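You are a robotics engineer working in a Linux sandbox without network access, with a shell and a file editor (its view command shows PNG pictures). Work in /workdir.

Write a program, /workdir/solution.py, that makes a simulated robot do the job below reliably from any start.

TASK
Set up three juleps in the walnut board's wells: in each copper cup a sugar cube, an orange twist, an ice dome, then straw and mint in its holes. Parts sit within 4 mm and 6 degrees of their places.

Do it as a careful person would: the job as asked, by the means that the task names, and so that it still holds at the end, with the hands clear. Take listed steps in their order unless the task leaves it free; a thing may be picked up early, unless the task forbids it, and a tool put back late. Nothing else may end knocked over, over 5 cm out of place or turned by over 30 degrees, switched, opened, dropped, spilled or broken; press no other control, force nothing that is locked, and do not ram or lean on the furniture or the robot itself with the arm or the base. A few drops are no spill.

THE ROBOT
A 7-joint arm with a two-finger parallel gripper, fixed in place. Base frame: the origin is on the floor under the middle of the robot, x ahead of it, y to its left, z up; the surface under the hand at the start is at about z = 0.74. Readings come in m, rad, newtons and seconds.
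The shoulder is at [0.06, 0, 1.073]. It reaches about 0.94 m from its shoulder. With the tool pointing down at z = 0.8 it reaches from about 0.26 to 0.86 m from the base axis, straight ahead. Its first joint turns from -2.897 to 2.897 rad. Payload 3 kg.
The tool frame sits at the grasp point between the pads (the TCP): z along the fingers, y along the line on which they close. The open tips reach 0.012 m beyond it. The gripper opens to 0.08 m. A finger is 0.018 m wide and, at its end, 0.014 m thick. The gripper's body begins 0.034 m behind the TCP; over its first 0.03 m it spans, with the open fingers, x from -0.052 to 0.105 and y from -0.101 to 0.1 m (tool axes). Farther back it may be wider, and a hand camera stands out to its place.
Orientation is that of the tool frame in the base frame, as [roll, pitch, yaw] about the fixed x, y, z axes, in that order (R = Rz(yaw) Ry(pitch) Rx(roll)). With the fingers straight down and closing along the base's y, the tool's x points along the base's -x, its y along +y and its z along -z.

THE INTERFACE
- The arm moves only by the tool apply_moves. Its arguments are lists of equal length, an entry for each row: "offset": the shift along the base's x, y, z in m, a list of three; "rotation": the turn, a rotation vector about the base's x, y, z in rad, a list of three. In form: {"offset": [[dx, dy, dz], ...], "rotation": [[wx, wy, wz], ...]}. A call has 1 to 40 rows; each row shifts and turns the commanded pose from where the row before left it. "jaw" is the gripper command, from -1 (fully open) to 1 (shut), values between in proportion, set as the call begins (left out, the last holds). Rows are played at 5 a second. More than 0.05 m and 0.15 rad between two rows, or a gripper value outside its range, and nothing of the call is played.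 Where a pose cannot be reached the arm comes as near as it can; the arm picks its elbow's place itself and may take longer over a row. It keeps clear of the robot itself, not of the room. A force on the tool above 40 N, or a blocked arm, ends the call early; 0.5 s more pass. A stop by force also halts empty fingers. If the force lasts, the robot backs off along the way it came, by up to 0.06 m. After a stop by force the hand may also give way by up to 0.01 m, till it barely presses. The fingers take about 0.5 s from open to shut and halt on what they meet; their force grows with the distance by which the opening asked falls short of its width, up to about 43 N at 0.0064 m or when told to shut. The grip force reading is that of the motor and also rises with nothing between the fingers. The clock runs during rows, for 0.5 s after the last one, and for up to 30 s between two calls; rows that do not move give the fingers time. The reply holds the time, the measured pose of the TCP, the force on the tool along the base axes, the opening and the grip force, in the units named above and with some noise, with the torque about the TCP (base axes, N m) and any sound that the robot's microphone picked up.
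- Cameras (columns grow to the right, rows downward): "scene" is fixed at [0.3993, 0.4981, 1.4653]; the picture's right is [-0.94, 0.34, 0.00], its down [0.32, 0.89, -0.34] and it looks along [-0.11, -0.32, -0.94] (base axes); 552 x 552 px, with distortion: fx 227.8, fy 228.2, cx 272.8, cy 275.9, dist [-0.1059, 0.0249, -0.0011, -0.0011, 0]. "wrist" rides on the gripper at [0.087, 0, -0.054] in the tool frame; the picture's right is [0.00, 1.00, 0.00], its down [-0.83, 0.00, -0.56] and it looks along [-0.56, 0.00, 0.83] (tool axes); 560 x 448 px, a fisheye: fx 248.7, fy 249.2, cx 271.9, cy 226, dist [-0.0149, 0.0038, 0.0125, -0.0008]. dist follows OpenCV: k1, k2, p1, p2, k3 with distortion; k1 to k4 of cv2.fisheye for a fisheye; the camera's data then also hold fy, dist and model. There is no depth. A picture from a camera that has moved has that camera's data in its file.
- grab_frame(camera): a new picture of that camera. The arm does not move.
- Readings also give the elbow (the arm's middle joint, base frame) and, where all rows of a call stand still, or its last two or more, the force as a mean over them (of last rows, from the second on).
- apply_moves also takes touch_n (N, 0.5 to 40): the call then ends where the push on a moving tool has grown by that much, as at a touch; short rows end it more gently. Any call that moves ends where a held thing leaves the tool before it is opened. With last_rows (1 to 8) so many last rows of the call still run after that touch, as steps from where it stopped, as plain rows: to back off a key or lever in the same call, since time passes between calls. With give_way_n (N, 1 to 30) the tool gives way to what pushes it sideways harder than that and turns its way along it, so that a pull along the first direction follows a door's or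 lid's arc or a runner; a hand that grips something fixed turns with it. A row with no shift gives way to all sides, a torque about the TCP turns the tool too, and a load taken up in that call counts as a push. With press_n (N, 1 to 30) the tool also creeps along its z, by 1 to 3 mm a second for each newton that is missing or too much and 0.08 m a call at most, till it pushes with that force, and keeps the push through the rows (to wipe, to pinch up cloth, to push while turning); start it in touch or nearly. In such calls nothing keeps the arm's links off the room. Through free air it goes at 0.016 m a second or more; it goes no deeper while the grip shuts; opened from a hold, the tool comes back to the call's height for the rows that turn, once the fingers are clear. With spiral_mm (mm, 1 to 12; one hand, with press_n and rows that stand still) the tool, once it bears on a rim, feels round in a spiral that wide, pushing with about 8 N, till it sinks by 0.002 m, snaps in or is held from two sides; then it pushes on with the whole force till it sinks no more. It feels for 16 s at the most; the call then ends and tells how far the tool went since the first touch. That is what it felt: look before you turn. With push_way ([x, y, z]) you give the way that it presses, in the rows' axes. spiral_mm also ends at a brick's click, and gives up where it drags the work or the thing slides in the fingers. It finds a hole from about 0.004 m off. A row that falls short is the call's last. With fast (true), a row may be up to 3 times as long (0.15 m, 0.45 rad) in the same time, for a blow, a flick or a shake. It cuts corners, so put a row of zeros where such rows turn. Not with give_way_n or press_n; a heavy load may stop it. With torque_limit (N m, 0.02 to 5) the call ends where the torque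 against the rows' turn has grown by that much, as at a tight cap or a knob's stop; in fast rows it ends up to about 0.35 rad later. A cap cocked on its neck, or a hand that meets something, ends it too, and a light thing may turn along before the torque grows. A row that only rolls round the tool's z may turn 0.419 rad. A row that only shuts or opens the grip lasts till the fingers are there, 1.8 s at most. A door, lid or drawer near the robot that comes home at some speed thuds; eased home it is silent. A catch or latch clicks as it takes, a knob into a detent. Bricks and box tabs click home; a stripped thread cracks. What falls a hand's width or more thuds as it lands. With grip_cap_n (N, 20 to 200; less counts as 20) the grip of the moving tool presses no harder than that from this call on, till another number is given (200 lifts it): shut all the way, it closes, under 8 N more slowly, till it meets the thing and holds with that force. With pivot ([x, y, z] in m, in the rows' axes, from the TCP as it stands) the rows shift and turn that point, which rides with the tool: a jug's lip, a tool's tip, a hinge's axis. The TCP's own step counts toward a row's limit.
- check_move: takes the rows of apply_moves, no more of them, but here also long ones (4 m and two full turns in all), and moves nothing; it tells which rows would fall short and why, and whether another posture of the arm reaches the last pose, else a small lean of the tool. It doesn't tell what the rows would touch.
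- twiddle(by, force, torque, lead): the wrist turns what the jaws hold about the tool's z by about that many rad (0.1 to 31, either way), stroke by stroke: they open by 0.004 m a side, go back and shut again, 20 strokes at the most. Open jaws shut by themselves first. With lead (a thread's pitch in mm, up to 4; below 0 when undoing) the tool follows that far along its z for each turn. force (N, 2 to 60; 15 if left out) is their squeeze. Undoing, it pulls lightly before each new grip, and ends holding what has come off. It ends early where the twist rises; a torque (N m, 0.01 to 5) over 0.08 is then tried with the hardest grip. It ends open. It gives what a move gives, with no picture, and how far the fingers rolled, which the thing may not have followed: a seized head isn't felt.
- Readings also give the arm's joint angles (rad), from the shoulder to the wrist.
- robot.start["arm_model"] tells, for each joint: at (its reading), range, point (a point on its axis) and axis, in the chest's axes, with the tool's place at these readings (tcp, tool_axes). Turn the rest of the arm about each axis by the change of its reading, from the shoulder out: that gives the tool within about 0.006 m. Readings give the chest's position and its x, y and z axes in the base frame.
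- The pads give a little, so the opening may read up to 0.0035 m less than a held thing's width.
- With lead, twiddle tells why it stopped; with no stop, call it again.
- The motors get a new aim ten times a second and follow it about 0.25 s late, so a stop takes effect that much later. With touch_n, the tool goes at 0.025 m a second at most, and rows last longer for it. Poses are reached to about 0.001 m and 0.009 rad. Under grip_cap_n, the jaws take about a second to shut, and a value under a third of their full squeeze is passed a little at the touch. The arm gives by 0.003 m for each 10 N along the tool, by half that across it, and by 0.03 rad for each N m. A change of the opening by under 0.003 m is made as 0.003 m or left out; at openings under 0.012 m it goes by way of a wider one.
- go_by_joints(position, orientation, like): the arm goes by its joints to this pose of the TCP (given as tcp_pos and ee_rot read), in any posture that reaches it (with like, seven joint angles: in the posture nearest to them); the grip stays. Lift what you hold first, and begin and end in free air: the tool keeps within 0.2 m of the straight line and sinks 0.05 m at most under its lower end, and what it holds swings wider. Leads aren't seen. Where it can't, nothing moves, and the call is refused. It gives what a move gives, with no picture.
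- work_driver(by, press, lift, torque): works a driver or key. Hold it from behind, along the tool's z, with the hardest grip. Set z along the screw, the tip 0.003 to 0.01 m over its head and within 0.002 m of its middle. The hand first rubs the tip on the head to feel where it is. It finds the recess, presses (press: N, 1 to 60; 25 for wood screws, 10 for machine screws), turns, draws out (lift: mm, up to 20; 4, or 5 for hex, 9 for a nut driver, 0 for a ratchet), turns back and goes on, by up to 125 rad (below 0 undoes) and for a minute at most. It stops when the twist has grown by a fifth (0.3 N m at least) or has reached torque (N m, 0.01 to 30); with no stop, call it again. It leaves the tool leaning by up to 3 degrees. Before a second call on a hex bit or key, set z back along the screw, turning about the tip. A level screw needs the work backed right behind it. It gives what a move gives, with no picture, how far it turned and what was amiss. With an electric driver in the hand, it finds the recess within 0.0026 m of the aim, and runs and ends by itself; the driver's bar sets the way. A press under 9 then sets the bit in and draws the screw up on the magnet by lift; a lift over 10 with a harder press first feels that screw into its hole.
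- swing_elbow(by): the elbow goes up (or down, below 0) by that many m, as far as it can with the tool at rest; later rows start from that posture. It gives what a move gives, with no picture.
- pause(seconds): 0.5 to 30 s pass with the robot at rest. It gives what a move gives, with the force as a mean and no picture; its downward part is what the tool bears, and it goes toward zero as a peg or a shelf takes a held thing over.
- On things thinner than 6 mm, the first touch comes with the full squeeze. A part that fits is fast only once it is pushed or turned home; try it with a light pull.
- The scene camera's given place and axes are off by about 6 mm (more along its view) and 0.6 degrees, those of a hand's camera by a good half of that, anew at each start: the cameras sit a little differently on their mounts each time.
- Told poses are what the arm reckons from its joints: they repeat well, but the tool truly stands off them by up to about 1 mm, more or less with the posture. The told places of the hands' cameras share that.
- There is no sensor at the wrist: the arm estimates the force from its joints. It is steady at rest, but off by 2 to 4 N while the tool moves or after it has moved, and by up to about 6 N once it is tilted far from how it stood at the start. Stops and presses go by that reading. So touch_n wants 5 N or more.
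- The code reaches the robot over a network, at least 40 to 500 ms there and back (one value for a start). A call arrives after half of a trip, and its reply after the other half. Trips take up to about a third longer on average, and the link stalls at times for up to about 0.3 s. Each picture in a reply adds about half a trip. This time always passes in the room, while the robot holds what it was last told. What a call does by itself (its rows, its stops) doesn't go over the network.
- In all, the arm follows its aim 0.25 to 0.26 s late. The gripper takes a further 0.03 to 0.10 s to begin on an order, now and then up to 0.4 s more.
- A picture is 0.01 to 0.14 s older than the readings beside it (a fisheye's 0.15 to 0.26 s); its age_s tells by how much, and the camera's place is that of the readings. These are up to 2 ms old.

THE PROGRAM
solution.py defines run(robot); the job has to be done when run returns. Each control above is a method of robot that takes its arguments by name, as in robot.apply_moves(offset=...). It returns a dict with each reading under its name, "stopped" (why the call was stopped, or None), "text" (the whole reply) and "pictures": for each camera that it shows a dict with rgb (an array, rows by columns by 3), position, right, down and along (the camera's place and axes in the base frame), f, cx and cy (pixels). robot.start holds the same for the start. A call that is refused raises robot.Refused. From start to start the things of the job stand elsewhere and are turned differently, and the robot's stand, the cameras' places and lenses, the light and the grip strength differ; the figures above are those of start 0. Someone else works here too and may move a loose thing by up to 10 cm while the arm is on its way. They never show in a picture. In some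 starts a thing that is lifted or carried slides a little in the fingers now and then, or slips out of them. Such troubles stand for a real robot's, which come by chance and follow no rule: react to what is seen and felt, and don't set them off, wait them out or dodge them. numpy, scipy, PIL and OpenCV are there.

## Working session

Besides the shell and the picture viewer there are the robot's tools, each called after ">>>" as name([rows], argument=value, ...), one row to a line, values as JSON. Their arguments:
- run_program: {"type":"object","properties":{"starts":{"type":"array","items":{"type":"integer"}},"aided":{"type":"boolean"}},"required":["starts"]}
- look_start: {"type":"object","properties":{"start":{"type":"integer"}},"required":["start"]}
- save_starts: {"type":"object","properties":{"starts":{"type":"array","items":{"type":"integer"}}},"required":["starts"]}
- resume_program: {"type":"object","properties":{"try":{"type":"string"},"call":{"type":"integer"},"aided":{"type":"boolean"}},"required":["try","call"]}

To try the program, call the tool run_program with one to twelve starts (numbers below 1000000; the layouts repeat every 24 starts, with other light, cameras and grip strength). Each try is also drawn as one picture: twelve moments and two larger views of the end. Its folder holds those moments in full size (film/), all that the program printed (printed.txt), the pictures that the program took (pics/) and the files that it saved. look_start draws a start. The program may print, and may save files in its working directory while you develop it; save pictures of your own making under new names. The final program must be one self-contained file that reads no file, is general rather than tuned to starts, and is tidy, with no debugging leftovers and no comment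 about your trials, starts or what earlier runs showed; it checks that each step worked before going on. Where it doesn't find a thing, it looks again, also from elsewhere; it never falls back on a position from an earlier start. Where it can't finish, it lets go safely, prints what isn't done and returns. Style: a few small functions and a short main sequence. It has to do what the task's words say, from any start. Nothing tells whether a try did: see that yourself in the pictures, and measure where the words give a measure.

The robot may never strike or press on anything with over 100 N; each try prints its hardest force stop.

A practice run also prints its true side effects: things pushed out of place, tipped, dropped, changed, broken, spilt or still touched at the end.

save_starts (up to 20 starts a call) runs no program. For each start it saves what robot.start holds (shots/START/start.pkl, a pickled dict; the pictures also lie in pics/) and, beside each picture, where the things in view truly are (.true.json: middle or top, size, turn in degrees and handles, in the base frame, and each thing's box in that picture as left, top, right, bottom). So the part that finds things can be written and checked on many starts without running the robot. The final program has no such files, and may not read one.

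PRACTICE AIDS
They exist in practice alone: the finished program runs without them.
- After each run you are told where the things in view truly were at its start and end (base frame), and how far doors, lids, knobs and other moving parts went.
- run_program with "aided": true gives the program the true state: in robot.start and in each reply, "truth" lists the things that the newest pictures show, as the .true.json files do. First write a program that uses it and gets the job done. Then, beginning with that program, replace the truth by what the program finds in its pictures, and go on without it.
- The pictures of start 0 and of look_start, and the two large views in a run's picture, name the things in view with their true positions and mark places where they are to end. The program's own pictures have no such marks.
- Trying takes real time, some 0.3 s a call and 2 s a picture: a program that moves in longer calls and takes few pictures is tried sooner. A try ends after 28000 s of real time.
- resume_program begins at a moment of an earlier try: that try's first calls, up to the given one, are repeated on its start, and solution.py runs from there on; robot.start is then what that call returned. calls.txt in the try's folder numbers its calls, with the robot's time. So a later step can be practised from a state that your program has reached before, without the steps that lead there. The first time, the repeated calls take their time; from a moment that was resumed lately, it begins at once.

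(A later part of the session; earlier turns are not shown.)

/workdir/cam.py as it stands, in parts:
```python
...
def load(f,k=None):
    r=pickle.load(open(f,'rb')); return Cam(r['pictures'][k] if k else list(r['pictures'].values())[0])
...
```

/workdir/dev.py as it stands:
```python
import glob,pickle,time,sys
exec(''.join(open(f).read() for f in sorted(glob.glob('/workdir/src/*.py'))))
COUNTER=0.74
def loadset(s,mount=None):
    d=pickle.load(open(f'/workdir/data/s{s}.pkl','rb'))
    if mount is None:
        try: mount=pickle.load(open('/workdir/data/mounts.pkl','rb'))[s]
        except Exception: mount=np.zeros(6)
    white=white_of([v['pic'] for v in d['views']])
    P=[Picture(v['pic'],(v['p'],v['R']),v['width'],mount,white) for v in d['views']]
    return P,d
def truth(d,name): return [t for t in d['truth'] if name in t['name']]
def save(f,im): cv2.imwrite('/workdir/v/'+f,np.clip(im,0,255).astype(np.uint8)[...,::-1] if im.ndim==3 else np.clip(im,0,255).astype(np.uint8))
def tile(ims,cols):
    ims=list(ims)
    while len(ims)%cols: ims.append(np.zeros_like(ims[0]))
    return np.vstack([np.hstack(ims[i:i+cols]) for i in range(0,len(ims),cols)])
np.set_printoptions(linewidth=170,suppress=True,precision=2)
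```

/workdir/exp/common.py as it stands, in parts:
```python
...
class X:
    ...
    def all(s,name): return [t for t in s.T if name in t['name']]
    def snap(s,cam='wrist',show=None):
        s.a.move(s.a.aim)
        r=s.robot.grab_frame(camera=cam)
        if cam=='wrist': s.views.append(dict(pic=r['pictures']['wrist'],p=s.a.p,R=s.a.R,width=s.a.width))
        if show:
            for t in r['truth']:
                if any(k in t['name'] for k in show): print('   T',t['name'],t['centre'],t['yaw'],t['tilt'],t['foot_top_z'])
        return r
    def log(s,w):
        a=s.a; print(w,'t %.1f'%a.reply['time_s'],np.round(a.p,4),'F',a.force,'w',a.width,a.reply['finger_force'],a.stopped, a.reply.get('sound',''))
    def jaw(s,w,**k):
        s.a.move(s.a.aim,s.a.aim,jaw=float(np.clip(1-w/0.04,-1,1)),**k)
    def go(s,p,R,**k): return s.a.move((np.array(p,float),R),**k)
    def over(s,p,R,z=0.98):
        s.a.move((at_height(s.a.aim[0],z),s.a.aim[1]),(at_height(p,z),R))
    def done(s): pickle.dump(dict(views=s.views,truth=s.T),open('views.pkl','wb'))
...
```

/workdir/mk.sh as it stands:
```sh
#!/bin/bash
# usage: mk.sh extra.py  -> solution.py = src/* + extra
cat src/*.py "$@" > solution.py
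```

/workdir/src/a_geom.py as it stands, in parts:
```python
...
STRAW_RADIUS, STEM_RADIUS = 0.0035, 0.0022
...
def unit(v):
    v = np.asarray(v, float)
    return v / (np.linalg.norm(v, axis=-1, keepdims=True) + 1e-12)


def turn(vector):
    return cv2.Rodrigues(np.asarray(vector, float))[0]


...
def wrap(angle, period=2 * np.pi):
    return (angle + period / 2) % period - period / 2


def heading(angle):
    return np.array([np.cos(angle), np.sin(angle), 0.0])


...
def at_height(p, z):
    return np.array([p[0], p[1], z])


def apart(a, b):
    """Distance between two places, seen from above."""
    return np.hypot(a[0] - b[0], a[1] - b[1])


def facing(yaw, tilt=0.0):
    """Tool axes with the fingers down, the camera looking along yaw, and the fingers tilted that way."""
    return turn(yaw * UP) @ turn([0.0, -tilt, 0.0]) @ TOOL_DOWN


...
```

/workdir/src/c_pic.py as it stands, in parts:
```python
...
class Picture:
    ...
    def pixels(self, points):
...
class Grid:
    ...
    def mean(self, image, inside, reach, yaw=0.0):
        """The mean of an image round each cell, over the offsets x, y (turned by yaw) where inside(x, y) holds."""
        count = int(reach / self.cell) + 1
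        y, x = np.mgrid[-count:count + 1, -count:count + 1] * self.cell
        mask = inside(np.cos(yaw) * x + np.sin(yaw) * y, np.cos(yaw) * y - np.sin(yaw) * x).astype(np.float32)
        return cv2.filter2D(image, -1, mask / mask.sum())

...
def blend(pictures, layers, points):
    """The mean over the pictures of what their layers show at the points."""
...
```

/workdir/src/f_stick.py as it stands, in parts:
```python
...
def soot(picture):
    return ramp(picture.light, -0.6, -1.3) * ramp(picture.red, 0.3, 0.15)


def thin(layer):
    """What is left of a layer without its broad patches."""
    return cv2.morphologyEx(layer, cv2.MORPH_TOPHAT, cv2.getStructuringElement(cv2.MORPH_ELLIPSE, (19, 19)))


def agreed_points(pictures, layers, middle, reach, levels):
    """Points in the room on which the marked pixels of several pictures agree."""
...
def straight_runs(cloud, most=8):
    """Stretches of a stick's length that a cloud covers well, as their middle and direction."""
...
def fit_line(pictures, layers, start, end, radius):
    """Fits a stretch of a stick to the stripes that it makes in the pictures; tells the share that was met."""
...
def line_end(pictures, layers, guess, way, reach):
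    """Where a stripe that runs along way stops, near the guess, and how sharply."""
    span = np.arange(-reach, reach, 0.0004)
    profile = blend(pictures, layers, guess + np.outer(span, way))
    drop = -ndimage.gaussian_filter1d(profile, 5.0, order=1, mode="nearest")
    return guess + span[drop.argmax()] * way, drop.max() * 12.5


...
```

```bash
cd /workdir && python - <<'E'
import pickle,json,numpy as np
for s in range(24):
    d=pickle.load(open(f'data/s{s}.pkl','rb'))
    T=d['truth']
    b=[t for t in T if 'board' in t['name']][0]; dm=[t for t in T if 'dome' in t['name']][0]
    tw=[t['yaw']-dm['yaw'] for t in T if 'twist' in t['name']]
    print(s,b['centre'][:2],'board-dome yaw',(b['yaw']-dm['yaw']+180)%360-180,'dome',dm['yaw'],dm['centre'][:2],'twists',tw)
E
```

```text
0 [0.359, 0.505] board-dome yaw -1.0 dome -44.0 [0.389, 0.632] twists [-9.0, -3.0, 3.0]
1 [0.346, 0.516] board-dome yaw 1.0 dome -46.0 [0.327, 0.692] twists [2.0, 8.0, 14.0]
2 [0.28, 0.477] board-dome yaw 166.0 dome -31.0 [0.344, 0.659] twists [-26.0, -20.0, -14.0]
3 [0.522, 0.43] board-dome yaw -3.0 dome -43.0 [0.53, 0.579] twists [-12.0, -6.0, 0.0]
4 [0.136, 0.569] board-dome yaw -86.0 dome -45.0 [0.252, 0.78] twists [7.0, 13.0, 19.0]
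5 [0.562, 0.126] board-dome yaw 1.0 dome -90.0 [0.68, 0.223] twists [-3.0, 3.0, 9.0]
6 [0.435, 0.186] board-dome yaw -85.0 dome -93.0 [0.665, 0.323] twists [1.0, 7.0, 13.0]
7 [0.456, 0.103] board-dome yaw -89.0 dome -90.0 [0.68, 0.273] twists [-6.0, 0.0, 6.0]
8 [0.427, 0.016] board-dome yaw -104.0 dome -87.0 [0.669, 0.18] twists [-11.0, -5.0, 1.0]
9 [0.249, 0.427] board-dome yaw 45.0 dome -47.0 [0.343, 0.682] twists [-4.0, 2.0, 8.0]
10 [0.461, 0.079] board-dome yaw 97.0 dome -90.0 [0.68, 0.223] twists [-2.0, 4.0, 10.0]
11 [0.391, 0.549] board-dome yaw 1.0 dome -45.0 [0.394, 0.709] twists [-5.0, 1.0, 7.0]
12 [0.369, 0.46] board-dome yaw 3.0 dome -51.0 [0.404, 0.636] twists [0.0, 6.0, 12.0]
13 [0.2, 0.469] board-dome yaw -82.0 dome -49.0 [0.322, 0.706] twists [1.0, 7.0, 13.0]
14 [0.34, 0.497] board-dome yaw 1.0 dome -45.0 [0.394, 0.709] twists [-2.0, 4.0, 10.0]
15 [0.562, 0.17] board-dome yaw -1.0 dome -88.0 [0.676, 0.275] twists [-10.0, -4.0, 2.0]
16 [0.459, 0.295] board-dome yaw 103.0 dome -90.0 [0.68, 0.373] twists [-39.0, -33.0, -27.0]
17 [0.56, 0.12] board-dome yaw 0.0 dome -90.0 [0.68, 0.223] twists [-12.0, -6.0, 0.0]
18 [0.55, 0.13] board-dome yaw -3.0 dome -90.0 [0.68, 0.223] twists [2.0, 8.0, 14.0]
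19 [0.462, 0.257] board-dome yaw 92.0 dome -92.0 [0.677, 0.408] twists [3.0, 9.0, 15.0]
20 [0.255, 0.532] board-dome yaw 161.0 dome 0.0 [0.177, 0.68] twists [-3.0, 3.0, 9.0]
21 [0.242, 0.483] board-dome yaw -84.0 dome -52.0 [0.296, 0.766] twists [8.0, 14.0, 20.0]
22 [0.443, 0.13] board-dome yaw 79.0 dome -89.0 [0.679, 0.188] twists [-9.0, -3.0, 3.0]
23 [0.429, 0.045] board-dome yaw -85.0 dome -93.0 [0.681, 0.176] twists [-10.0, -4.0, 2.0]
```

```bash
cd /workdir && ls runs/015_start18 runs/016_start18; cat runs/015_start18/*.txt | grep -v '^ *[0-9]* *[0-9.]* ' | head -50 | cut -c1-150; cat runs/016_start18/drops.txt; python -c "import mujoco; print(mujoco.__version__)"
```

```text
runs/015_start18:
calls.txt
drops.txt
film
film.png
pics
printed.txt
solution.py

runs/016_start18:
calls.txt
drops.txt
film
film.png
pics
printed.txt
solution.py
depth 0.0065 step 0.003 lean 0.00: dx  -0.1 dy  -0.2 yaw    0 tilt 0
depth 0.0100 step 0.003 lean 0.00: dx   0.0 dy  -0.1 yaw    0 tilt 0
depth 0.0065 step 0.020 lean 0.00: dx  -0.3 dy   0.3 yaw    0 tilt 0
depth 0.0100 step 0.020 lean 0.00: dx   0.6 dy  -0.1 yaw    0 tilt 0
depth 0.0065 step 0.003 lean 0.00: dx  -0.3 dy   0.2 yaw    0 tilt 0
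depth 0.0100 step 0.003 lean 0.00: dx   0.8 dy  -0.2 yaw    0 tilt 0
depth 0.0065 step 0.020 lean 0.00: dx  -1.8 dy  -1.3 yaw    0 tilt 0
depth 0.0100 step 0.020 lean 0.00: dx  -0.1 dy  -5.9 yaw    0 tilt 0
depth 0.0065 step 0.003 lean 0.02: dx  -3.1 dy  -9.9 yaw  -30 tilt 79
Traceback (most recent call last):
TypeError: 'NoneType' object is not subscriptable
lean [4. 4.] grip [5. 3.] n 7: dx -17.4 dy  -6.1 yaw   28 tilt 90
lean [ 2. -4.] grip [-1. -1.] n 7: dx  -0.2 dy   0.6 yaw    0 tilt 90
lean [4. 2.] grip [2. 0.] n 7: dx   0.3 dy  -0.3 yaw    0 tilt 90
3.10.0
```

```bash
mkdir -p /workdir/toy && cd /workdir/toy && cat > drop.py <<'E'
import mujoco,numpy as np,itertools
from scipy.spatial.transform import Rotation as Ro
def model(dt,solref,floor,multi,cone):
    g={'cyl':'<geom type="cylinder" size="0.025 0.002" pos="0 0 0.002" mass="0.04"/>','box':'<geom type="box" size="0.025 0.025 0.002" pos="0 0 0.002" mass="0.04"/>'}[floor]
    return mujoco.MjModel.from_xml_string(f'''<mujoco><option timestep="{dt}" cone="{cone}" impratio="10" integrator="implicitfast"><flag multiccd="{multi}"/></option>
<default><geom solref="{solref} 1" solimp="0.95 0.99 0.001" friction="0.8 0.005 0.0001" condim="4"/></default>
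<worldbody><geom type="box" size="1 1 0.02" pos="0 0 -0.02"/><body><freejoint/>{g}</body><body pos="0.009 0 0.1"><freejoint/><geom type="box" size="0.0075 0.0075 0.0075" mass="0.004"/></body></worldbody></mujoco>''')
rng=np.random.default_rng(0)
for dt,solref,floor,multi in [(0.002,0.004,'cyl','enable'),(0.002,0.01,'cyl','enable'),(0.001,0.004,'cyl','enable'),(0.002,0.004,'box','enable'),(0.002,0.01,'box','enable'),(0.002,0.004,'cyl','disable')]:
    m=model(dt,solref,floor,multi,'elliptic'); row=[]
    for tilt in (0,0.5,1,2,3,4,6,10,20):
        ok=0
        for k in range(30):
            d=mujoco.MjData(m); a=rng.uniform(0,6.28); d.qpos[9]=0.1+rng.uniform(0,0.003)
            d.qpos[10:14]=np.roll(Ro.from_rotvec(np.array([np.cos(a),np.sin(a),0])*tilt*1e-3).as_quat(),1)
            mujoco.mj_step(m,d,int(0.6/dt))
            ok+= np.hypot(d.qpos[7]-0.009,d.qpos[8])<0.003 and 2*np.arccos(min(1,abs(d.qpos[10])))<0.09
        row.append(int(ok))
    print(dt,solref,floor,multi,row)
E
python drop.py
```

```text
0.002 0.004 cyl enable [30, 30, 30, 20, 2, 6, 7, 7, 10]
0.002 0.01 cyl enable [30, 30, 30, 30, 30, 30, 30, 30, 30]
0.001 0.004 cyl enable [30, 30, 30, 30, 30, 30, 30, 30, 30]
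0.002 0.004 box enable [30, 30, 30, 30, 30, 30, 30, 30, 30]
0.002 0.01 box enable [30, 30, 30, 30, 30, 30, 30, 30, 30]
0.002 0.004 cyl disable [22, 19, 26, 26, 25, 17, 18, 20, 22]
```

```bash
cd /workdir && cat t7.py && cat > t9.py <<'E'
from dev import *
ims=[]
for s in (51,57,64,70):
    P,d=loadset(s); S=truth(d,'straw'); c=np.array(S[1]['centre'])
    Q=sorted(P[7:],key=lambda p:np.linalg.norm(p.place-c+0.12*heading(d['n'])))[:2]
    for p in Q:
        x,y=np.round(p.pixels(c)).astype(int); x=np.clip(x,90,470); y=np.clip(y,70,378)
        ims.append(cv2.resize(p.rgb[y-70:y+70,x-90:x+90],None,fx=2.5,fy=2.5)); ims.append(cv2.resize(np.dstack([thin(soot(p))]*3)[y-70:y+70,x-90:x+90]*255,None,fx=2.5,fy=2.5))
save('a.png',tile(ims,4))
E
python t9.py
```

```text
from dev import *
ims=[]
for s in map(int,sys.argv[1:]) if len(sys.argv)>1 else range(24):
    P,d=loadset(s); P=P[1:]; D=truth(d,'dome'); o=np.array(D[1]['centre']); n=np.radians(D[0]['yaw']+90); mid=o-0.1*heading(n)-0.1*heading(n+np.pi/2)
    t=time.time(); R=find_mint(P,mid,0.45); txt=''
    for foot,way,share,head,sharp,L in R:
        c=foot+way*0.062; e=min([c-x['centre'] for x in truth(d,'mint')],key=np.linalg.norm)
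        txt+=' | %s z%.0f t%.0f s%.2f h%.2f e%.2f L%.0f'%(np.round(e*1e3).astype(int) if np.linalg.norm(e)<0.02 else '-',foot[2]*1e3,np.degrees(np.arccos(way[2])),share,head,sharp,L*1e3) if share>0.15 else ''
    print(s,'%.0fs'%(time.time()-t),txt)
```

View /workdir/v/a.png

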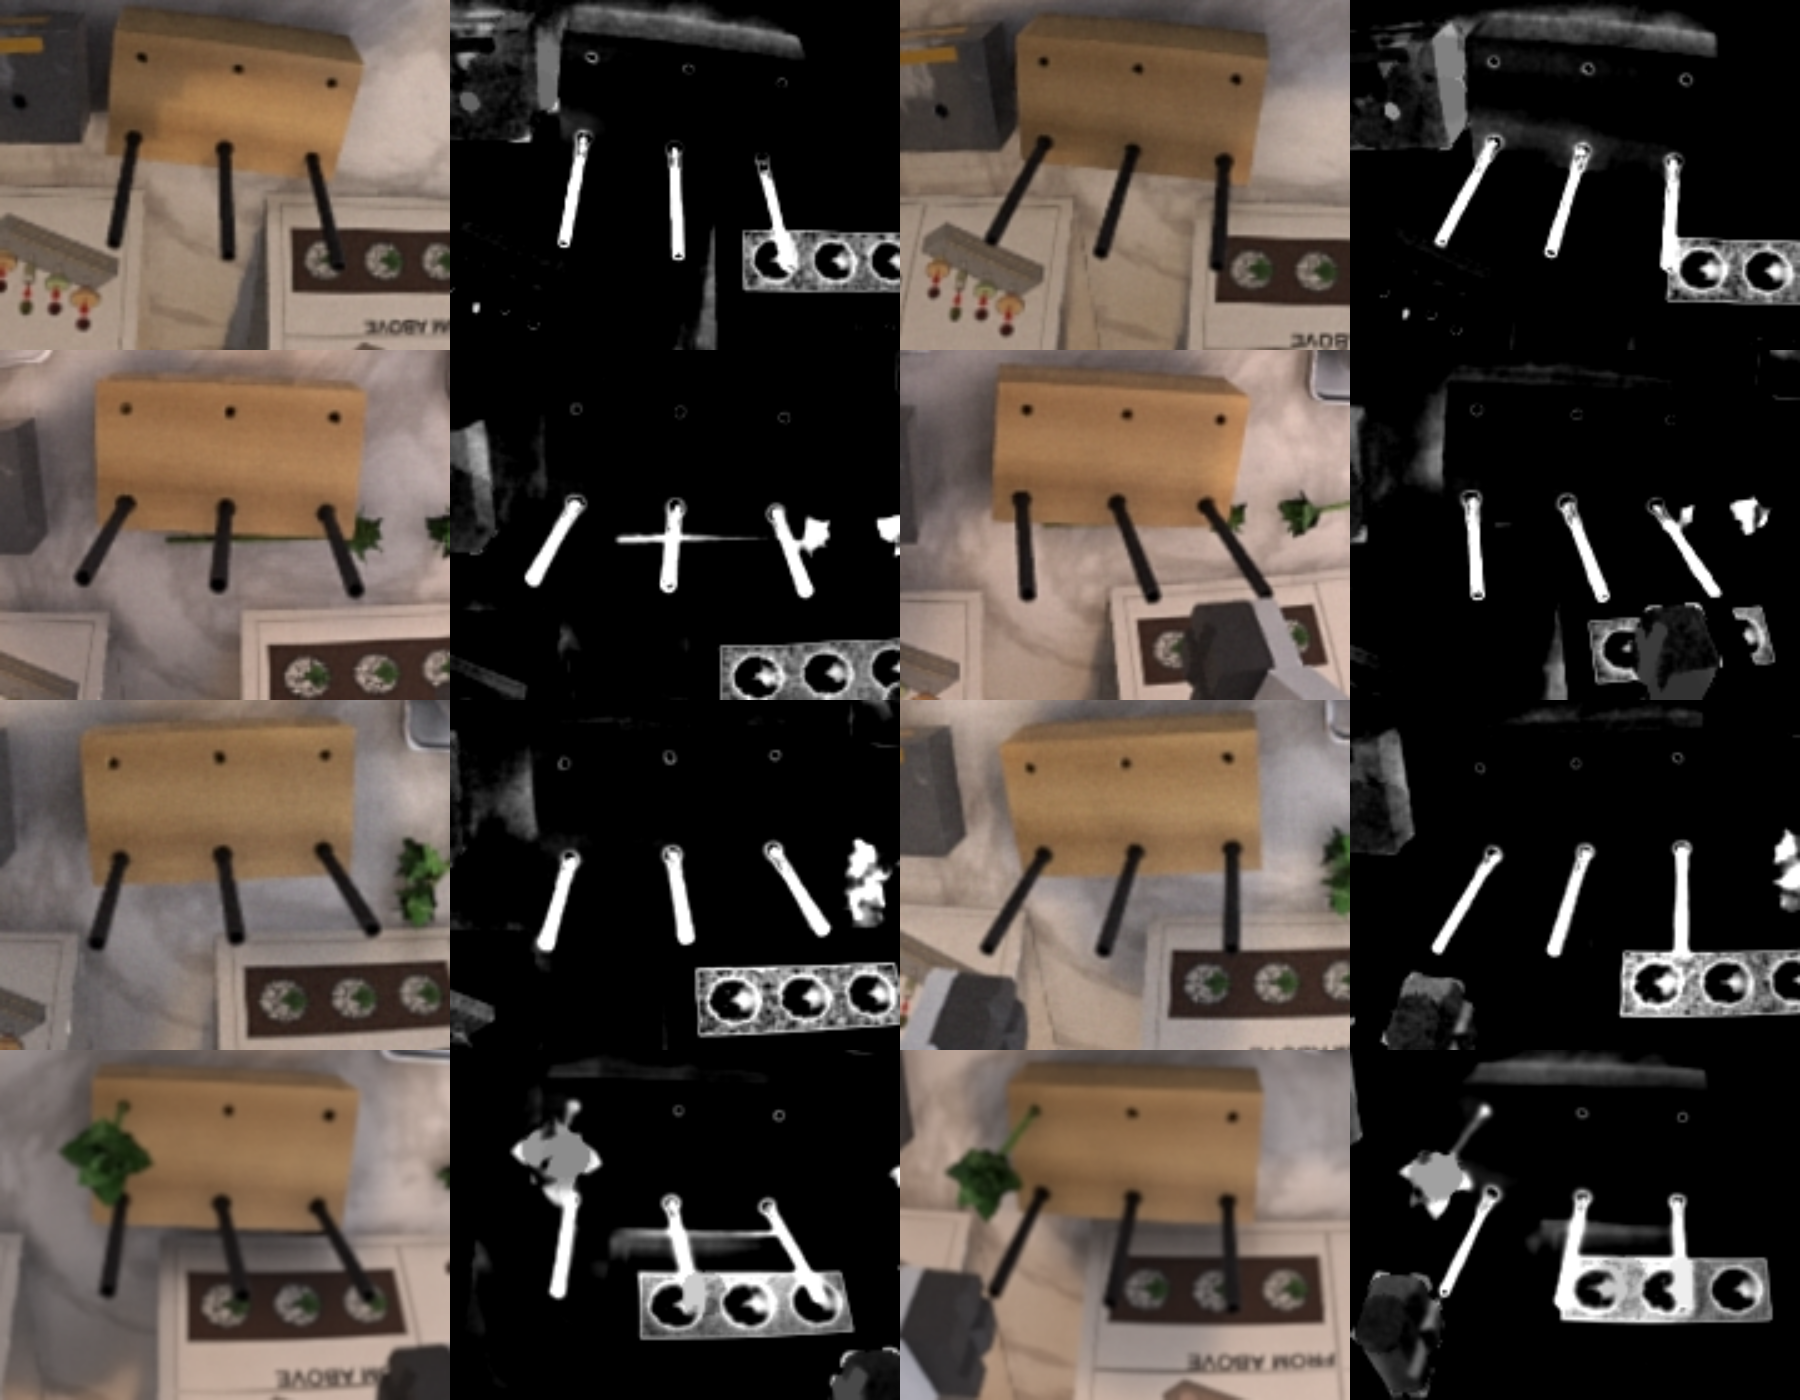

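```bash
cd /workdir && cat >> src/f_stick.py <<'E'


def fit_straw(pictures, middle, way):
    """The foot and direction of a straw that runs through middle, found from its upper end."""
    layers, way = [soot(p) for p in pictures], way * np.sign(way[2] + 1e-9)
    low, high, _ = fit_line(pictures, layers, middle - 0.025 * way, middle + 0.025 * way, STRAW_RADIUS)
    way, span = unit(high - low), np.arange(-0.02, 0.11, 0.002)
    across = unit(np.cross(way, [0.3, 0.2, 1.0]))
    rim = np.array([turn(way * a) @ across for a in np.arange(8) * np.pi / 4]) * 0.009
    line = (low + high) / 2 + np.outer(span, way)
    stripe = blend(pictures, layers, line) - blend(pictures, layers, line[:, None] + rim).mean(1)
    top = line[np.argmax(np.cumsum(stripe - 0.25))]
    low, high, share = fit_line(pictures, layers, top - 0.08 * way, top - 0.008 * way, STRAW_RADIUS)
    way = unit(high - low)
    top, sharp = line_end(pictures, layers, high + 0.008 * way, way, 0.012)
    return top, way, share, sharp


def find_straws(pictures, middle, reach):
    cloud = agreed_points(pictures, [thin(soot(p)) for p in pictures], middle, reach, np.arange(0.741, 0.88, 0.002))
    return [fit_straw(pictures, *run) for run in straight_runs(cloud)]
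E
cat > t10.py <<'E'
from dev import *
for s in map(int,sys.argv[1:]):
    P,d=loadset(s); P=P[7:29]; o,n=d['o'],d['n']; S=truth(d,'straw'); mid=np.array(S[1]['centre'])
    P=sorted(P,key=lambda p:np.linalg.norm(p.place-mid+0.08*heading(n)))[:8]
    t=time.time(); R=find_straws(P,mid,0.15); txt=''
    for top,way,share,sharp in R:
        e=min([top-0.0625*way-x['centre'] for x in S],key=np.linalg.norm)
        txt+='\n | %s top %s t%.1f s%.2f e%.2f'%(np.round(e*1e3,1) if np.linalg.norm(e)<0.02 else '-',np.round(top*1e3),np.degrees(np.arccos(way[2])),share,sharp)
    print(s,'%.0fs'%(time.time()-t),txt)
E
python t10.py 51 57 64 70
```

```text
51 1s 
 | - top [676. 204. 745.] t92.4 s0.36 e0.33
 | [ 0.9 -0.9  3.7] top [812. 427. 874.] t0.4 s0.88 e0.49
 | - top [876. 350. 874.] t0.3 s0.99 e0.60
 | [ 0.3 -0.6  4.1] top [844. 388. 875.] t0.3 s0.99 e0.51
 | - top [723. 364. 746.] t87.8 s0.53 e0.57
 | - top [719. 364. 747.] t89.9 s0.72 e0.63
 | - top [723. 364. 747.] t87.7 s0.54 e0.57
 | - top [822. 518. 787.] t82.1 s0.14 e0.71
57 1s 
 | - top [436. 365. 747.] t90.7 s0.52 e0.58
 | [ 0.7 -0.2  4.8] top [602. 537. 875.] t0.1 s0.96 e0.67
 | [0.4 0.  4.7] top [634. 499. 875.] t0.1 s0.96 e0.60
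 | - top [667. 461. 875.] t0.2 s0.98 e0.64
 | - top [436. 362. 749.] t88.0 s0.36 e0.50
 | - top [599. 400. 745.] t91.2 s0.34 e0.53
 | - top [454. 360. 780.] t28.0 s0.15 e0.10
 | - top [532. 462. 747.] t90.7 s0.49 e0.47
64 1s 
 | [-0.1  0.2  3.5] top [768.  61. 874.] t0.1 s0.99 e0.65
 | - top [770.  11. 874.] t0.1 s0.99 e0.69
 | [0.6 0.1 3.3] top [766. 111. 874.] t0.5 s0.90 e0.64
 | - top [842. 196. 770.] t91.2 s0.46 e0.34
 | - top [858.  75. 798.] t90.2 s0.40 e0.30
 | - top [796. 118. 848.] t31.2 s0.57 e0.13
 | - top [849. 136. 786.] t88.4 s0.15 e0.61
 | - top [880. 146. 761.] t77.8 s0.03 e0.09
70 1s 
 | [-0.6 -0.1 10.7] top [792. -59. 881.] t0.7 s0.78 e0.36
 | - top [ 790. -159.  873.] t0.4 s0.93 e0.63
 | [-0.5  0.1  3.3] top [ 791. -109.  874.] t0.5 s0.87 e0.50
 | - top [ 840. -124.  771.] t88.4 s0.56 e0.61
 | - top [ 693. -206.  741.] t90.0 s0.26 e0.32
 | - top [858.  -4. 797.] t90.3 s0.43 e0.42
 | - top [ 692. -115.  747.] t91.6 s0.34 e0.44
 | - top [860. -31. 792.] t89.3 s0.21 e0.10
```

```bash
cd /workdir && python - <<'E'
import pickle,json
for s in (17,18,5):
  d=pickle.load(open(f'data/s{s}.pkl','rb'))
  print(s,[(t['name'][:6],t['centre'],t['yaw'],t['tilt']) for t in d['truth'] if 'mint' in t['name'] or 'cup' in t['name'] or 'straw' in t['name']])
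E
cat > exp/e6.py <<'E'
def run(robot):
    x=X(robot); a=x.a
    B=x.all('board')[0]; bc=np.array(B['centre']); ax=np.radians(B['yaw'])
    n=ax+np.pi/2
    if heading(n)@bc<0: n+=np.pi
    left=heading(n+np.pi/2); far=heading(n)
    Rn=facing(n); Ra=facing(n+np.pi/2); Rb=facing(n+np.pi)
    cups=sorted(x.all('cup'),key=lambda t:np.hypot(*t['centre'][:2]))
    wells=[bc+0.088*left,bc,bc-0.088*left]
    def rel(r,name,w):
        for t in r['truth']:
            d=np.array(t['centre'])-w
            if name in t['name'] and np.hypot(*d[:2])<0.04: print('  ',name,'left %.1f far %.1f'%(d@left*1e3,d@far*1e3),'yaw %.0f'%np.degrees(wrap(np.radians(t['yaw'])-n+np.pi/2)),'tilt',t['tilt'],t['foot_top_z'])
    for c,w in zip(cups,wells):
        c=np.array(c['centre']); R=Ra if c[1]<0.7 else Rn
        x.over(c,R); x.go(at_height(c,0.822),R)
        x.jaw(0,grip_cap_n=20)
        x.over(w,Ra)
        x.go(at_height(w,0.85),Ra)
        x.go(at_height(w,0.825),Ra,touch_n=6)
        x.jaw(0.08); x.over(w,Ra)
    D=x.all('dome'); C=[np.array(t['centre']) for t in D]; C.append(2*C[1]-C[0])
    x.jaw(0.068)
    for i,w in enumerate(wells):
        c=C[i]; R=Rb
        x.over(c,R,0.96); x.go(at_height(c,0.85),R); x.snap(); x.go(at_height(c,0.802-0.003*i),R,touch_n=6); x.log('at dome'); x.snap()
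        x.jaw(0); x.log('grip')
        x.over(w,R,0.96); rel(x.snap(),'dome',w)
        x.go(at_height(w,0.91),R)
        x.go(at_height(w,0.84),R,touch_n=6); x.log('touch'); rel(x.snap(),'dome',w)
        x.jaw(0.068); x.over(w,R,0.96); r=x.snap(); rel(r,'dome',w); rel(r,'cup',w)
    x.jaw(0.08)
    for dl in (0,0.03):
        x.over(wells[1]+0.087*far+dl*left,Rn,0.93); x.go(at_height(wells[1]+0.087*far+dl*left,0.89),Rn); x.snap()
    S=x.all('straw'); C=[np.array(t['centre']) for t in S]; C.append(2*C[1]-C[0])
    x.jaw(0.02)
    for i,w in enumerate(wells):
        c=C[i]; R=Rn
        x.over(c,R,0.93); x.go(at_height(c,0.862),R); x.log('at straw'); x.snap()
        x.jaw(0); x.log('grip')
        p=w-0.0125*left
        x.over(p,R,1.02); rel(x.snap(),'straw',w)
        x.go(at_height(p,0.995),R); x.snap()
        x.go(at_height(p,0.88),R,touch_n=6); x.log('touch'); rel(x.snap(),'straw',w)
        x.jaw(0.02); x.over(p,R,1.02); r=x.snap(); rel(r,'straw',w); rel(r,'dome',w)
    x.done()
E
./mk.sh exp/common.py exp/e6.py
```

```text
17 [('copper', [0.612, 0.33, 0.787], -146.0, 0), ('black ', [0.776, -0.057, 0.808], -85.0, 0), ('mint s', [0.436, 0.128, 0.749], -136.0, 83), ('copper', [0.779, 0.131, 0.787], -84.0, 0), ('black ', [0.78, -0.107, 0.808], -85.0, 0), ('mint s', [0.788, 0.234, 0.749], 28.0, 83), ('copper', [0.717, 0.347, 0.787], 100.0, 0)]
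18 [('copper', [0.421, 0.214, 0.787], 40.0, 0), ('black ', [0.77, -0.065, 0.808], -84.0, 0), ('mint s', [0.412, 0.033, 0.749], 12.0, 83), ('copper', [0.628, 0.338, 0.787], 4.0, 0), ('black ', [0.775, -0.114, 0.808], -84.0, 0), ('mint s', [0.627, -0.16, 0.749], -83.0, 83), ('copper', [0.742, 0.36, 0.787], 143.0, 0)]
5 [('copper', [0.521, 0.361, 0.787], -82.0, 0), ('black ', [0.757, -0.06, 0.808], -85.0, 0), ('mint s', [0.389, 0.132, 0.749], -152.0, 83), ('copper', [0.606, 0.339, 0.787], -86.0, 0), ('black ', [0.762, -0.109, 0.808], -85.0, 0), ('mint s', [0.754, 0.01, 0.754], 42.0, 88), ('copper', [0.745, 0.345, 0.787], -84.0, 0)]
```

>>> run_program(starts=[17], aided=true)

```text
start 17: the program ran to its end; ended at 200 s after 146 calls; force stops 0; side effects: jl straw1 broken; jl straw2 broken; picture: runs/021_start17/film.png
truly, at the start (base frame, m): walnut serving board middle [0.56, 0.12, 0.751], turned -90.0 degrees; copper julep cup middle [0.612, 0.33, 0.787], turned -146.0 degrees; white sugar cube middle [0.484, -0.078, 0.751], turned -96.0 degrees; orange twist middle [0.479, -0.124, 0.751], turned -102.0 degrees; crushed ice dome middle [0.68, 0.223, 0.784], turned -90.0 degrees; black paper straw middle [0.776, -0.057, 0.808], turned -85.0 degrees; mint stalk middle [0.436, 0.128, 0.749], turned -136.0 degrees; copper julep cup middle [0.779, 0.131, 0.787], turned -84.0 degrees; white sugar cube middle [0.53, -0.084, 0.751], turned -89.0 degrees; orange twist middle [0.525, -0.129, 0.751], turned -96.0 degrees; crushed ice dome middle [0.68, 0.135, 0.784], turned -90.0 degrees; black paper straw middle [0.78, -0.107, 0.808], turned -85.0 degrees; mint stalk middle [0.788, 0.234, 0.749], turned 28.0 degrees; copper julep cup middle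 [0.717, 0.347, 0.787], turned 100.0 degrees; white sugar cube middle [0.577, -0.089, 0.751], turned -82.0 degrees; orange twist middle [0.572, -0.135, 0.751], turned -90.0 degrees
truly, at the end (base frame, m): walnut serving board middle [0.56, 0.12, 0.751], turned -90.0 degrees; copper julep cup middle [0.56, 0.208, 0.799], turned -148.0 degrees; white sugar cube middle [0.484, -0.078, 0.751], turned -96.0 degrees; orange twist middle [0.479, -0.124, 0.751], turned -102.0 degrees; crushed ice dome middle [0.561, 0.206, 0.837], turned -88.0 degrees; black paper straw middle [0.563, 0.192, 0.881], turned -71.0 degrees; mint stalk middle [0.436, 0.128, 0.749], turned -136.0 degrees; copper julep cup middle [0.561, 0.121, 0.799], turned -84.0 degrees; white sugar cube middle [0.53, -0.084, 0.751], turned -89.0 degrees; orange twist middle [0.525, -0.129, 0.751], turned -96.0 degrees; crushed ice dome middle [0.56, 0.12, 0.837], turned -90.0 degrees; black paper straw middle [0.561, 0.104, 0.881], turned -76.0 degrees; mint stalk middle [0.788, 0.234, 0.749], turned 28.0 degrees; copper julep cup middle [0.56, 0.031, 0.799], turned 100.0 degrees; white sugar cube middle [0.577, -0.089, 0.751], turned -82.0 degrees; orange twist middle [0.572, -0.135, 0.751], turned -90.0 degrees
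0.6805 0.1346 0.7986] F [-1.3 -0.7  0.9] w 0.0573 18.3 None 
   dome left -1.0 far 0.0 yaw 0 tilt 0 [0.905, 0.984]
touch t 89.2 [0.5607 0.1195 0.8589] F [0.1 0.5 0. ] w 0.0573 18.1 stopped in row 2: the force on the tool changed by as much as was asked; the commanded pose now lies on the row's line, as far along as the tool got 
   dome left -1.0 far 0.0 yaw 0 tilt 0 [0.804, 0.884]
   dome left -1.0 far 0.0 yaw 0 tilt 0 [0.797, 0.876]
   cup left 1.0 far 1.0 yaw 6 tilt 0 [0.752, 0.847]
at dome t 102.7 [0.6794 0.047  0.796 ] F [-0.9 -0.9  1.6] w 0.0684 0.1 None 
grip t 105.3 [0.6793 0.047  0.796 ] F [-1.  -0.9  1.3] w 0.0581 18.5 None 
touch t 113.3 [0.559  0.0312 0.8593] F [-1.4  0.1  1.6] w 0.0581 18.5 stopped in row 2: the force on the tool changed by as much as was asked; the commanded pose now lies on the row's line, as far along as the tool got 
   cup left -1.0 far 0.0 yaw -170 tilt 0 [0.752, 0.847]
at straw t 138.2 [ 0.7768 -0.0575  0.8618] F [-0.8 -0.6 -0.1] w 0.02 0.0 None 
grip t 140.9 [ 0.7767 -0.0574  0.8629] F [-0.3 -0.8  1.7] w 0.0052 17.9 None 
   straw left -12.0 far 0.0 yaw 17 tilt 0 [0.903, 1.028]
touch t 150.8 [0.5604 0.1954 0.9358] F [-0.4  0.7  2.6] w 0.0052 17.1 stopped in row 2: the force on the tool changed by as much as was asked; the commanded pose now lies on the row's line, as far along as the tool got 
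   straw left -12.0 far 0.0 yaw 17 tilt 0 [0.819, 0.944]
   straw left -12.0 far 0.0 yaw 17 tilt 0 [0.819, 0.944]
   dome left 0.0 far 0.0 yaw 0 tilt 0 [0.797, 0.876]
at straw t 160.4 [ 0.7799 -0.1065  0.8622] F [-1.  -0.7  1.5] w 0.02 0.1 None 
grip t 163.2 [ 0.7803 -0.1062  0.8642] F [0.1 0.1 5.3] w 0.0041 22.4 None 
   straw left -13.0 far -2.0 yaw 16 tilt 1 [0.902, 1.027]
touch t 172.9 [0.5596 0.1073 0.9369] F [ 0.1 -1.2  2.2] w 0.0033 20.5 stopped in row 2: the force on the tool changed by as much as was asked; the commanded pose now lies on the row's line, as far along as the tool got 
   straw left -13.0 far -2.0 yaw 16 tilt 0 [0.819, 0.944]
   straw left -13.0 far -1.0 yaw 16 tilt 0 [0.819, 0.944]
   dome left 0.0 far 0.0 yaw 0 tilt 0 [0.797, 0.876]
at straw t 182.3 [ 0.7847 -0.1569  0.862 ] F [-0.2  0.1  2.3] w 0.0204 0.0 None 
grip t 184.9 [ 0.7846 -0.1566  0.8622] F [ 0.6 -0.6  2.6] w 0.0048 16.7 None 
touch t 194.8 [0.5607 0.0197 0.935 ] F [-0.7 -1.   0.9] w 0.0048 16.5 stopped in row 2: the force on the tool changed by as much as was asked; the commanded pose now lies on the row's line, as far along as the tool got
```

```bash
cd /workdir && cut -c1-130 runs/021_start17/printed.txt | head -14; cat > t11.py <<'E'
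from dev import *
d=pickle.load(open(sys.argv[1]+'/views.pkl','rb')); V=d['views']; print(len(V))
ims=[]
for k in map(int,sys.argv[2:]):
    im=np.asarray(V[k]['pic']['rgb'],np.float32); ims.append(cv2.resize(im[40:400,100:460],None,fx=1.3,fy=1.3,interpolation=cv2.INTER_CUBIC))
save('a.png',tile(ims,4))
E
python t11.py runs/021_start17 0 1 2 3 15 17 18 19 20 21 24 26
```

```text
at dome t 56.3 [0.6796 0.2234 0.8017] F [-1.5 -0.1  1.7] w 0.0684 0.1 None 
grip t 59.1 [0.6797 0.2233 0.8019] F [-1.5  0.   1.7] w 0.0573 18.7 None 
   dome left -1.0 far 0.0 yaw 0 tilt 0 [0.902, 0.981]
touch t 66.7 [0.5595 0.2082 0.8593] F [ 0.3 -1.6  1.6] w 0.0573 19.1 stopped in row 2: the force on the tool changed by as much as
   dome left 0.0 far 0.0 yaw 0 tilt 0 [0.801, 0.881]
   dome left 0.0 far 0.0 yaw 0 tilt 0 [0.797, 0.876]
   cup left 0.0 far 0.0 yaw -56 tilt 0 [0.752, 0.847]
at dome t 78.8 [0.6804 0.1347 0.7983] F [-1.2 -0.6  0.9] w 0.0684 0.0 None 
grip t 81.3 [0.6805 0.1346 0.7986] F [-1.3 -0.7  0.9] w 0.0573 18.3 None 
   dome left -1.0 far 0.0 yaw 0 tilt 0 [0.905, 0.984]
touch t 89.2 [0.5607 0.1195 0.8589] F [0.1 0.5 0. ] w 0.0573 18.1 stopped in row 2: the force on the tool changed by as much as wa
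   dome left -1.0 far 0.0 yaw 0 tilt 0 [0.804, 0.884]
   dome left -1.0 far 0.0 yaw 0 tilt 0 [0.797, 0.876]
   cup left 1.0 far 1.0 yaw 6 tilt 0 [0.752, 0.847]
32
```

View /workdir/v/a.png

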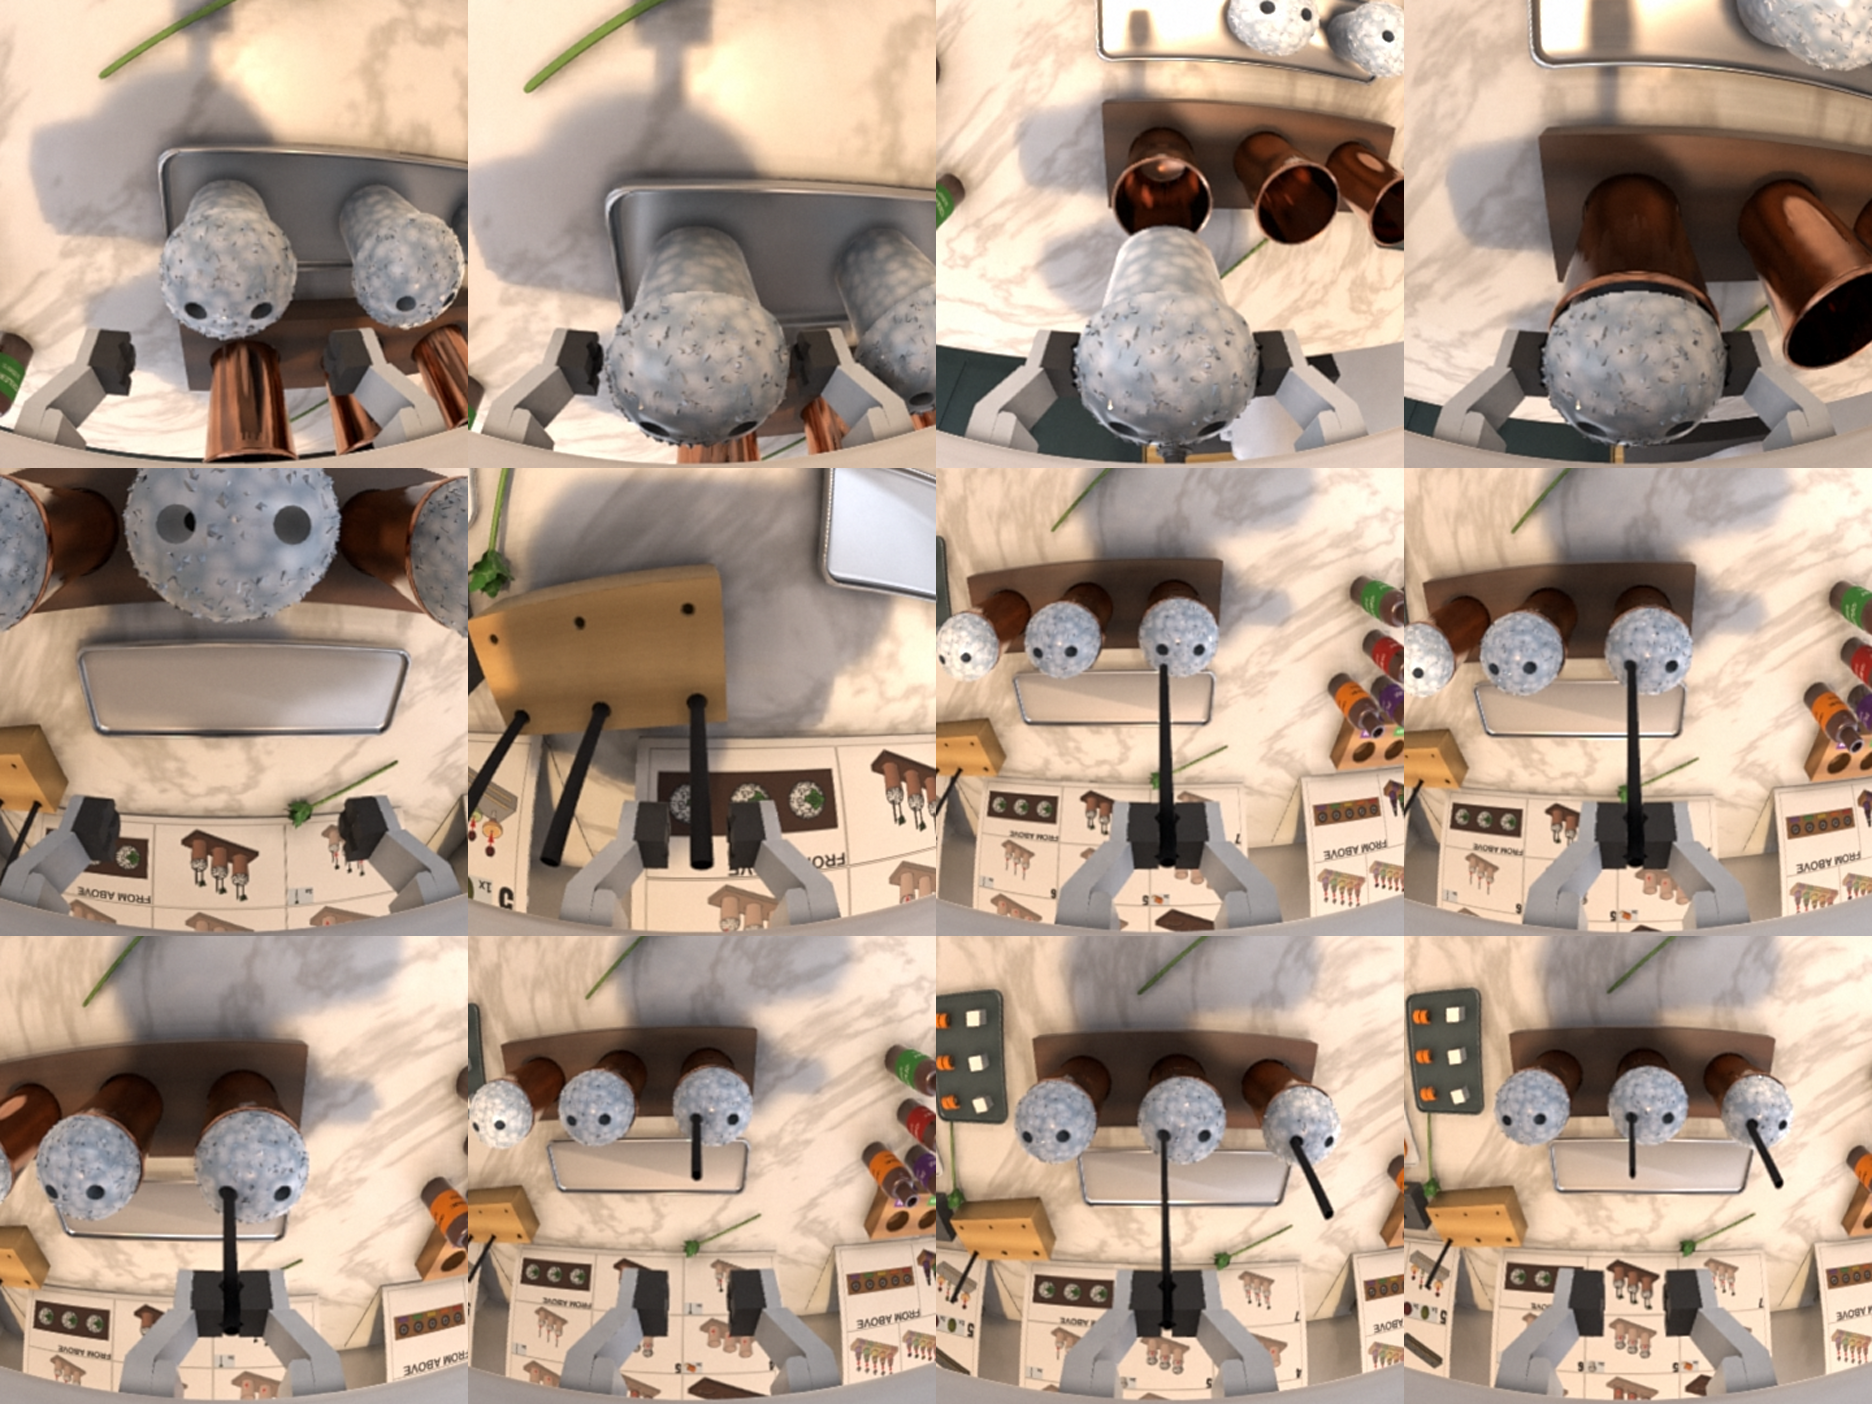

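```bash
cd /workdir && sed -n '88,125p' runs/021_start17/calls.txt | cut -c1-150; cat > exp/e7.py <<'E'
def run(robot):
    x=X(robot); a=x.a; R=facing(0)
    C=[np.array([0.7765,-0.057,0]),np.array([0.7805,-0.1065,0]),np.array([0.7846,-0.1566,0])]
    for c,ws in zip(C,[(0.0075,0.007,0.0066),(0.0062,),(0.0056,)]):
        x.jaw(0.02); x.over(c,R,0.93); x.go(at_height(c,0.862),R)
        for w in ws:
            x.jaw(0.02); x.jaw(w,grip_cap_n=20); x.log('grip %.4f'%w); x.go(at_height(c,0.88),R); x.log('  up'); print('   ',a.reply['text'][-150:].replace('\n',' ') if w==0.0056 else '')
            r=x.snap(); print([t['foot_top_z'] for t in r['truth'] if 'straw' in t['name'] and apart(t['centre'],c)<0.01])
            x.go(at_height(c,0.8625),R)
        x.jaw(0.02)
    x.over(c,R,0.98)
    for t,w in zip(x.all('mint'),(0.004,0.003)):
        c=np.array(t['centre']); print(t)
E
./mk.sh exp/common.py exp/e7.py
```

```text
88 128.7 s apply_moves
89 129.8 s apply_moves
90 130.6 s apply_moves
91 130.8 s grab_frame
92 133.2 s apply_moves
93 136.4 s apply_moves
94 138.2 s apply_moves
95 139.1 s apply_moves
96 139.3 s grab_frame
97 140.9 s apply_moves
98 144.2 s apply_moves
99 145.0 s apply_moves
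100 145.2 s grab_frame
101 146.2 s apply_moves
102 147.1 s apply_moves
103 147.3 s grab_frame
104 150.8 s apply_moves
105 151.7 s apply_moves
106 151.8 s grab_frame
107 153.2 s apply_moves
108 154.7 s apply_moves
109 155.6 s apply_moves
110 155.8 s grab_frame
111 159.2 s apply_moves
112 160.4 s apply_moves
113 161.3 s apply_moves
114 161.5 s grab_frame
115 163.2 s apply_moves
116 166.3 s apply_moves
117 167.2 s apply_moves
118 167.4 s grab_frame
119 168.4 s apply_moves
120 169.2 s apply_moves
121 169.4 s grab_frame
122 172.9 s apply_moves
123 173.7 s apply_moves
124 173.9 s grab_frame
125 175.3 s apply_moves
```

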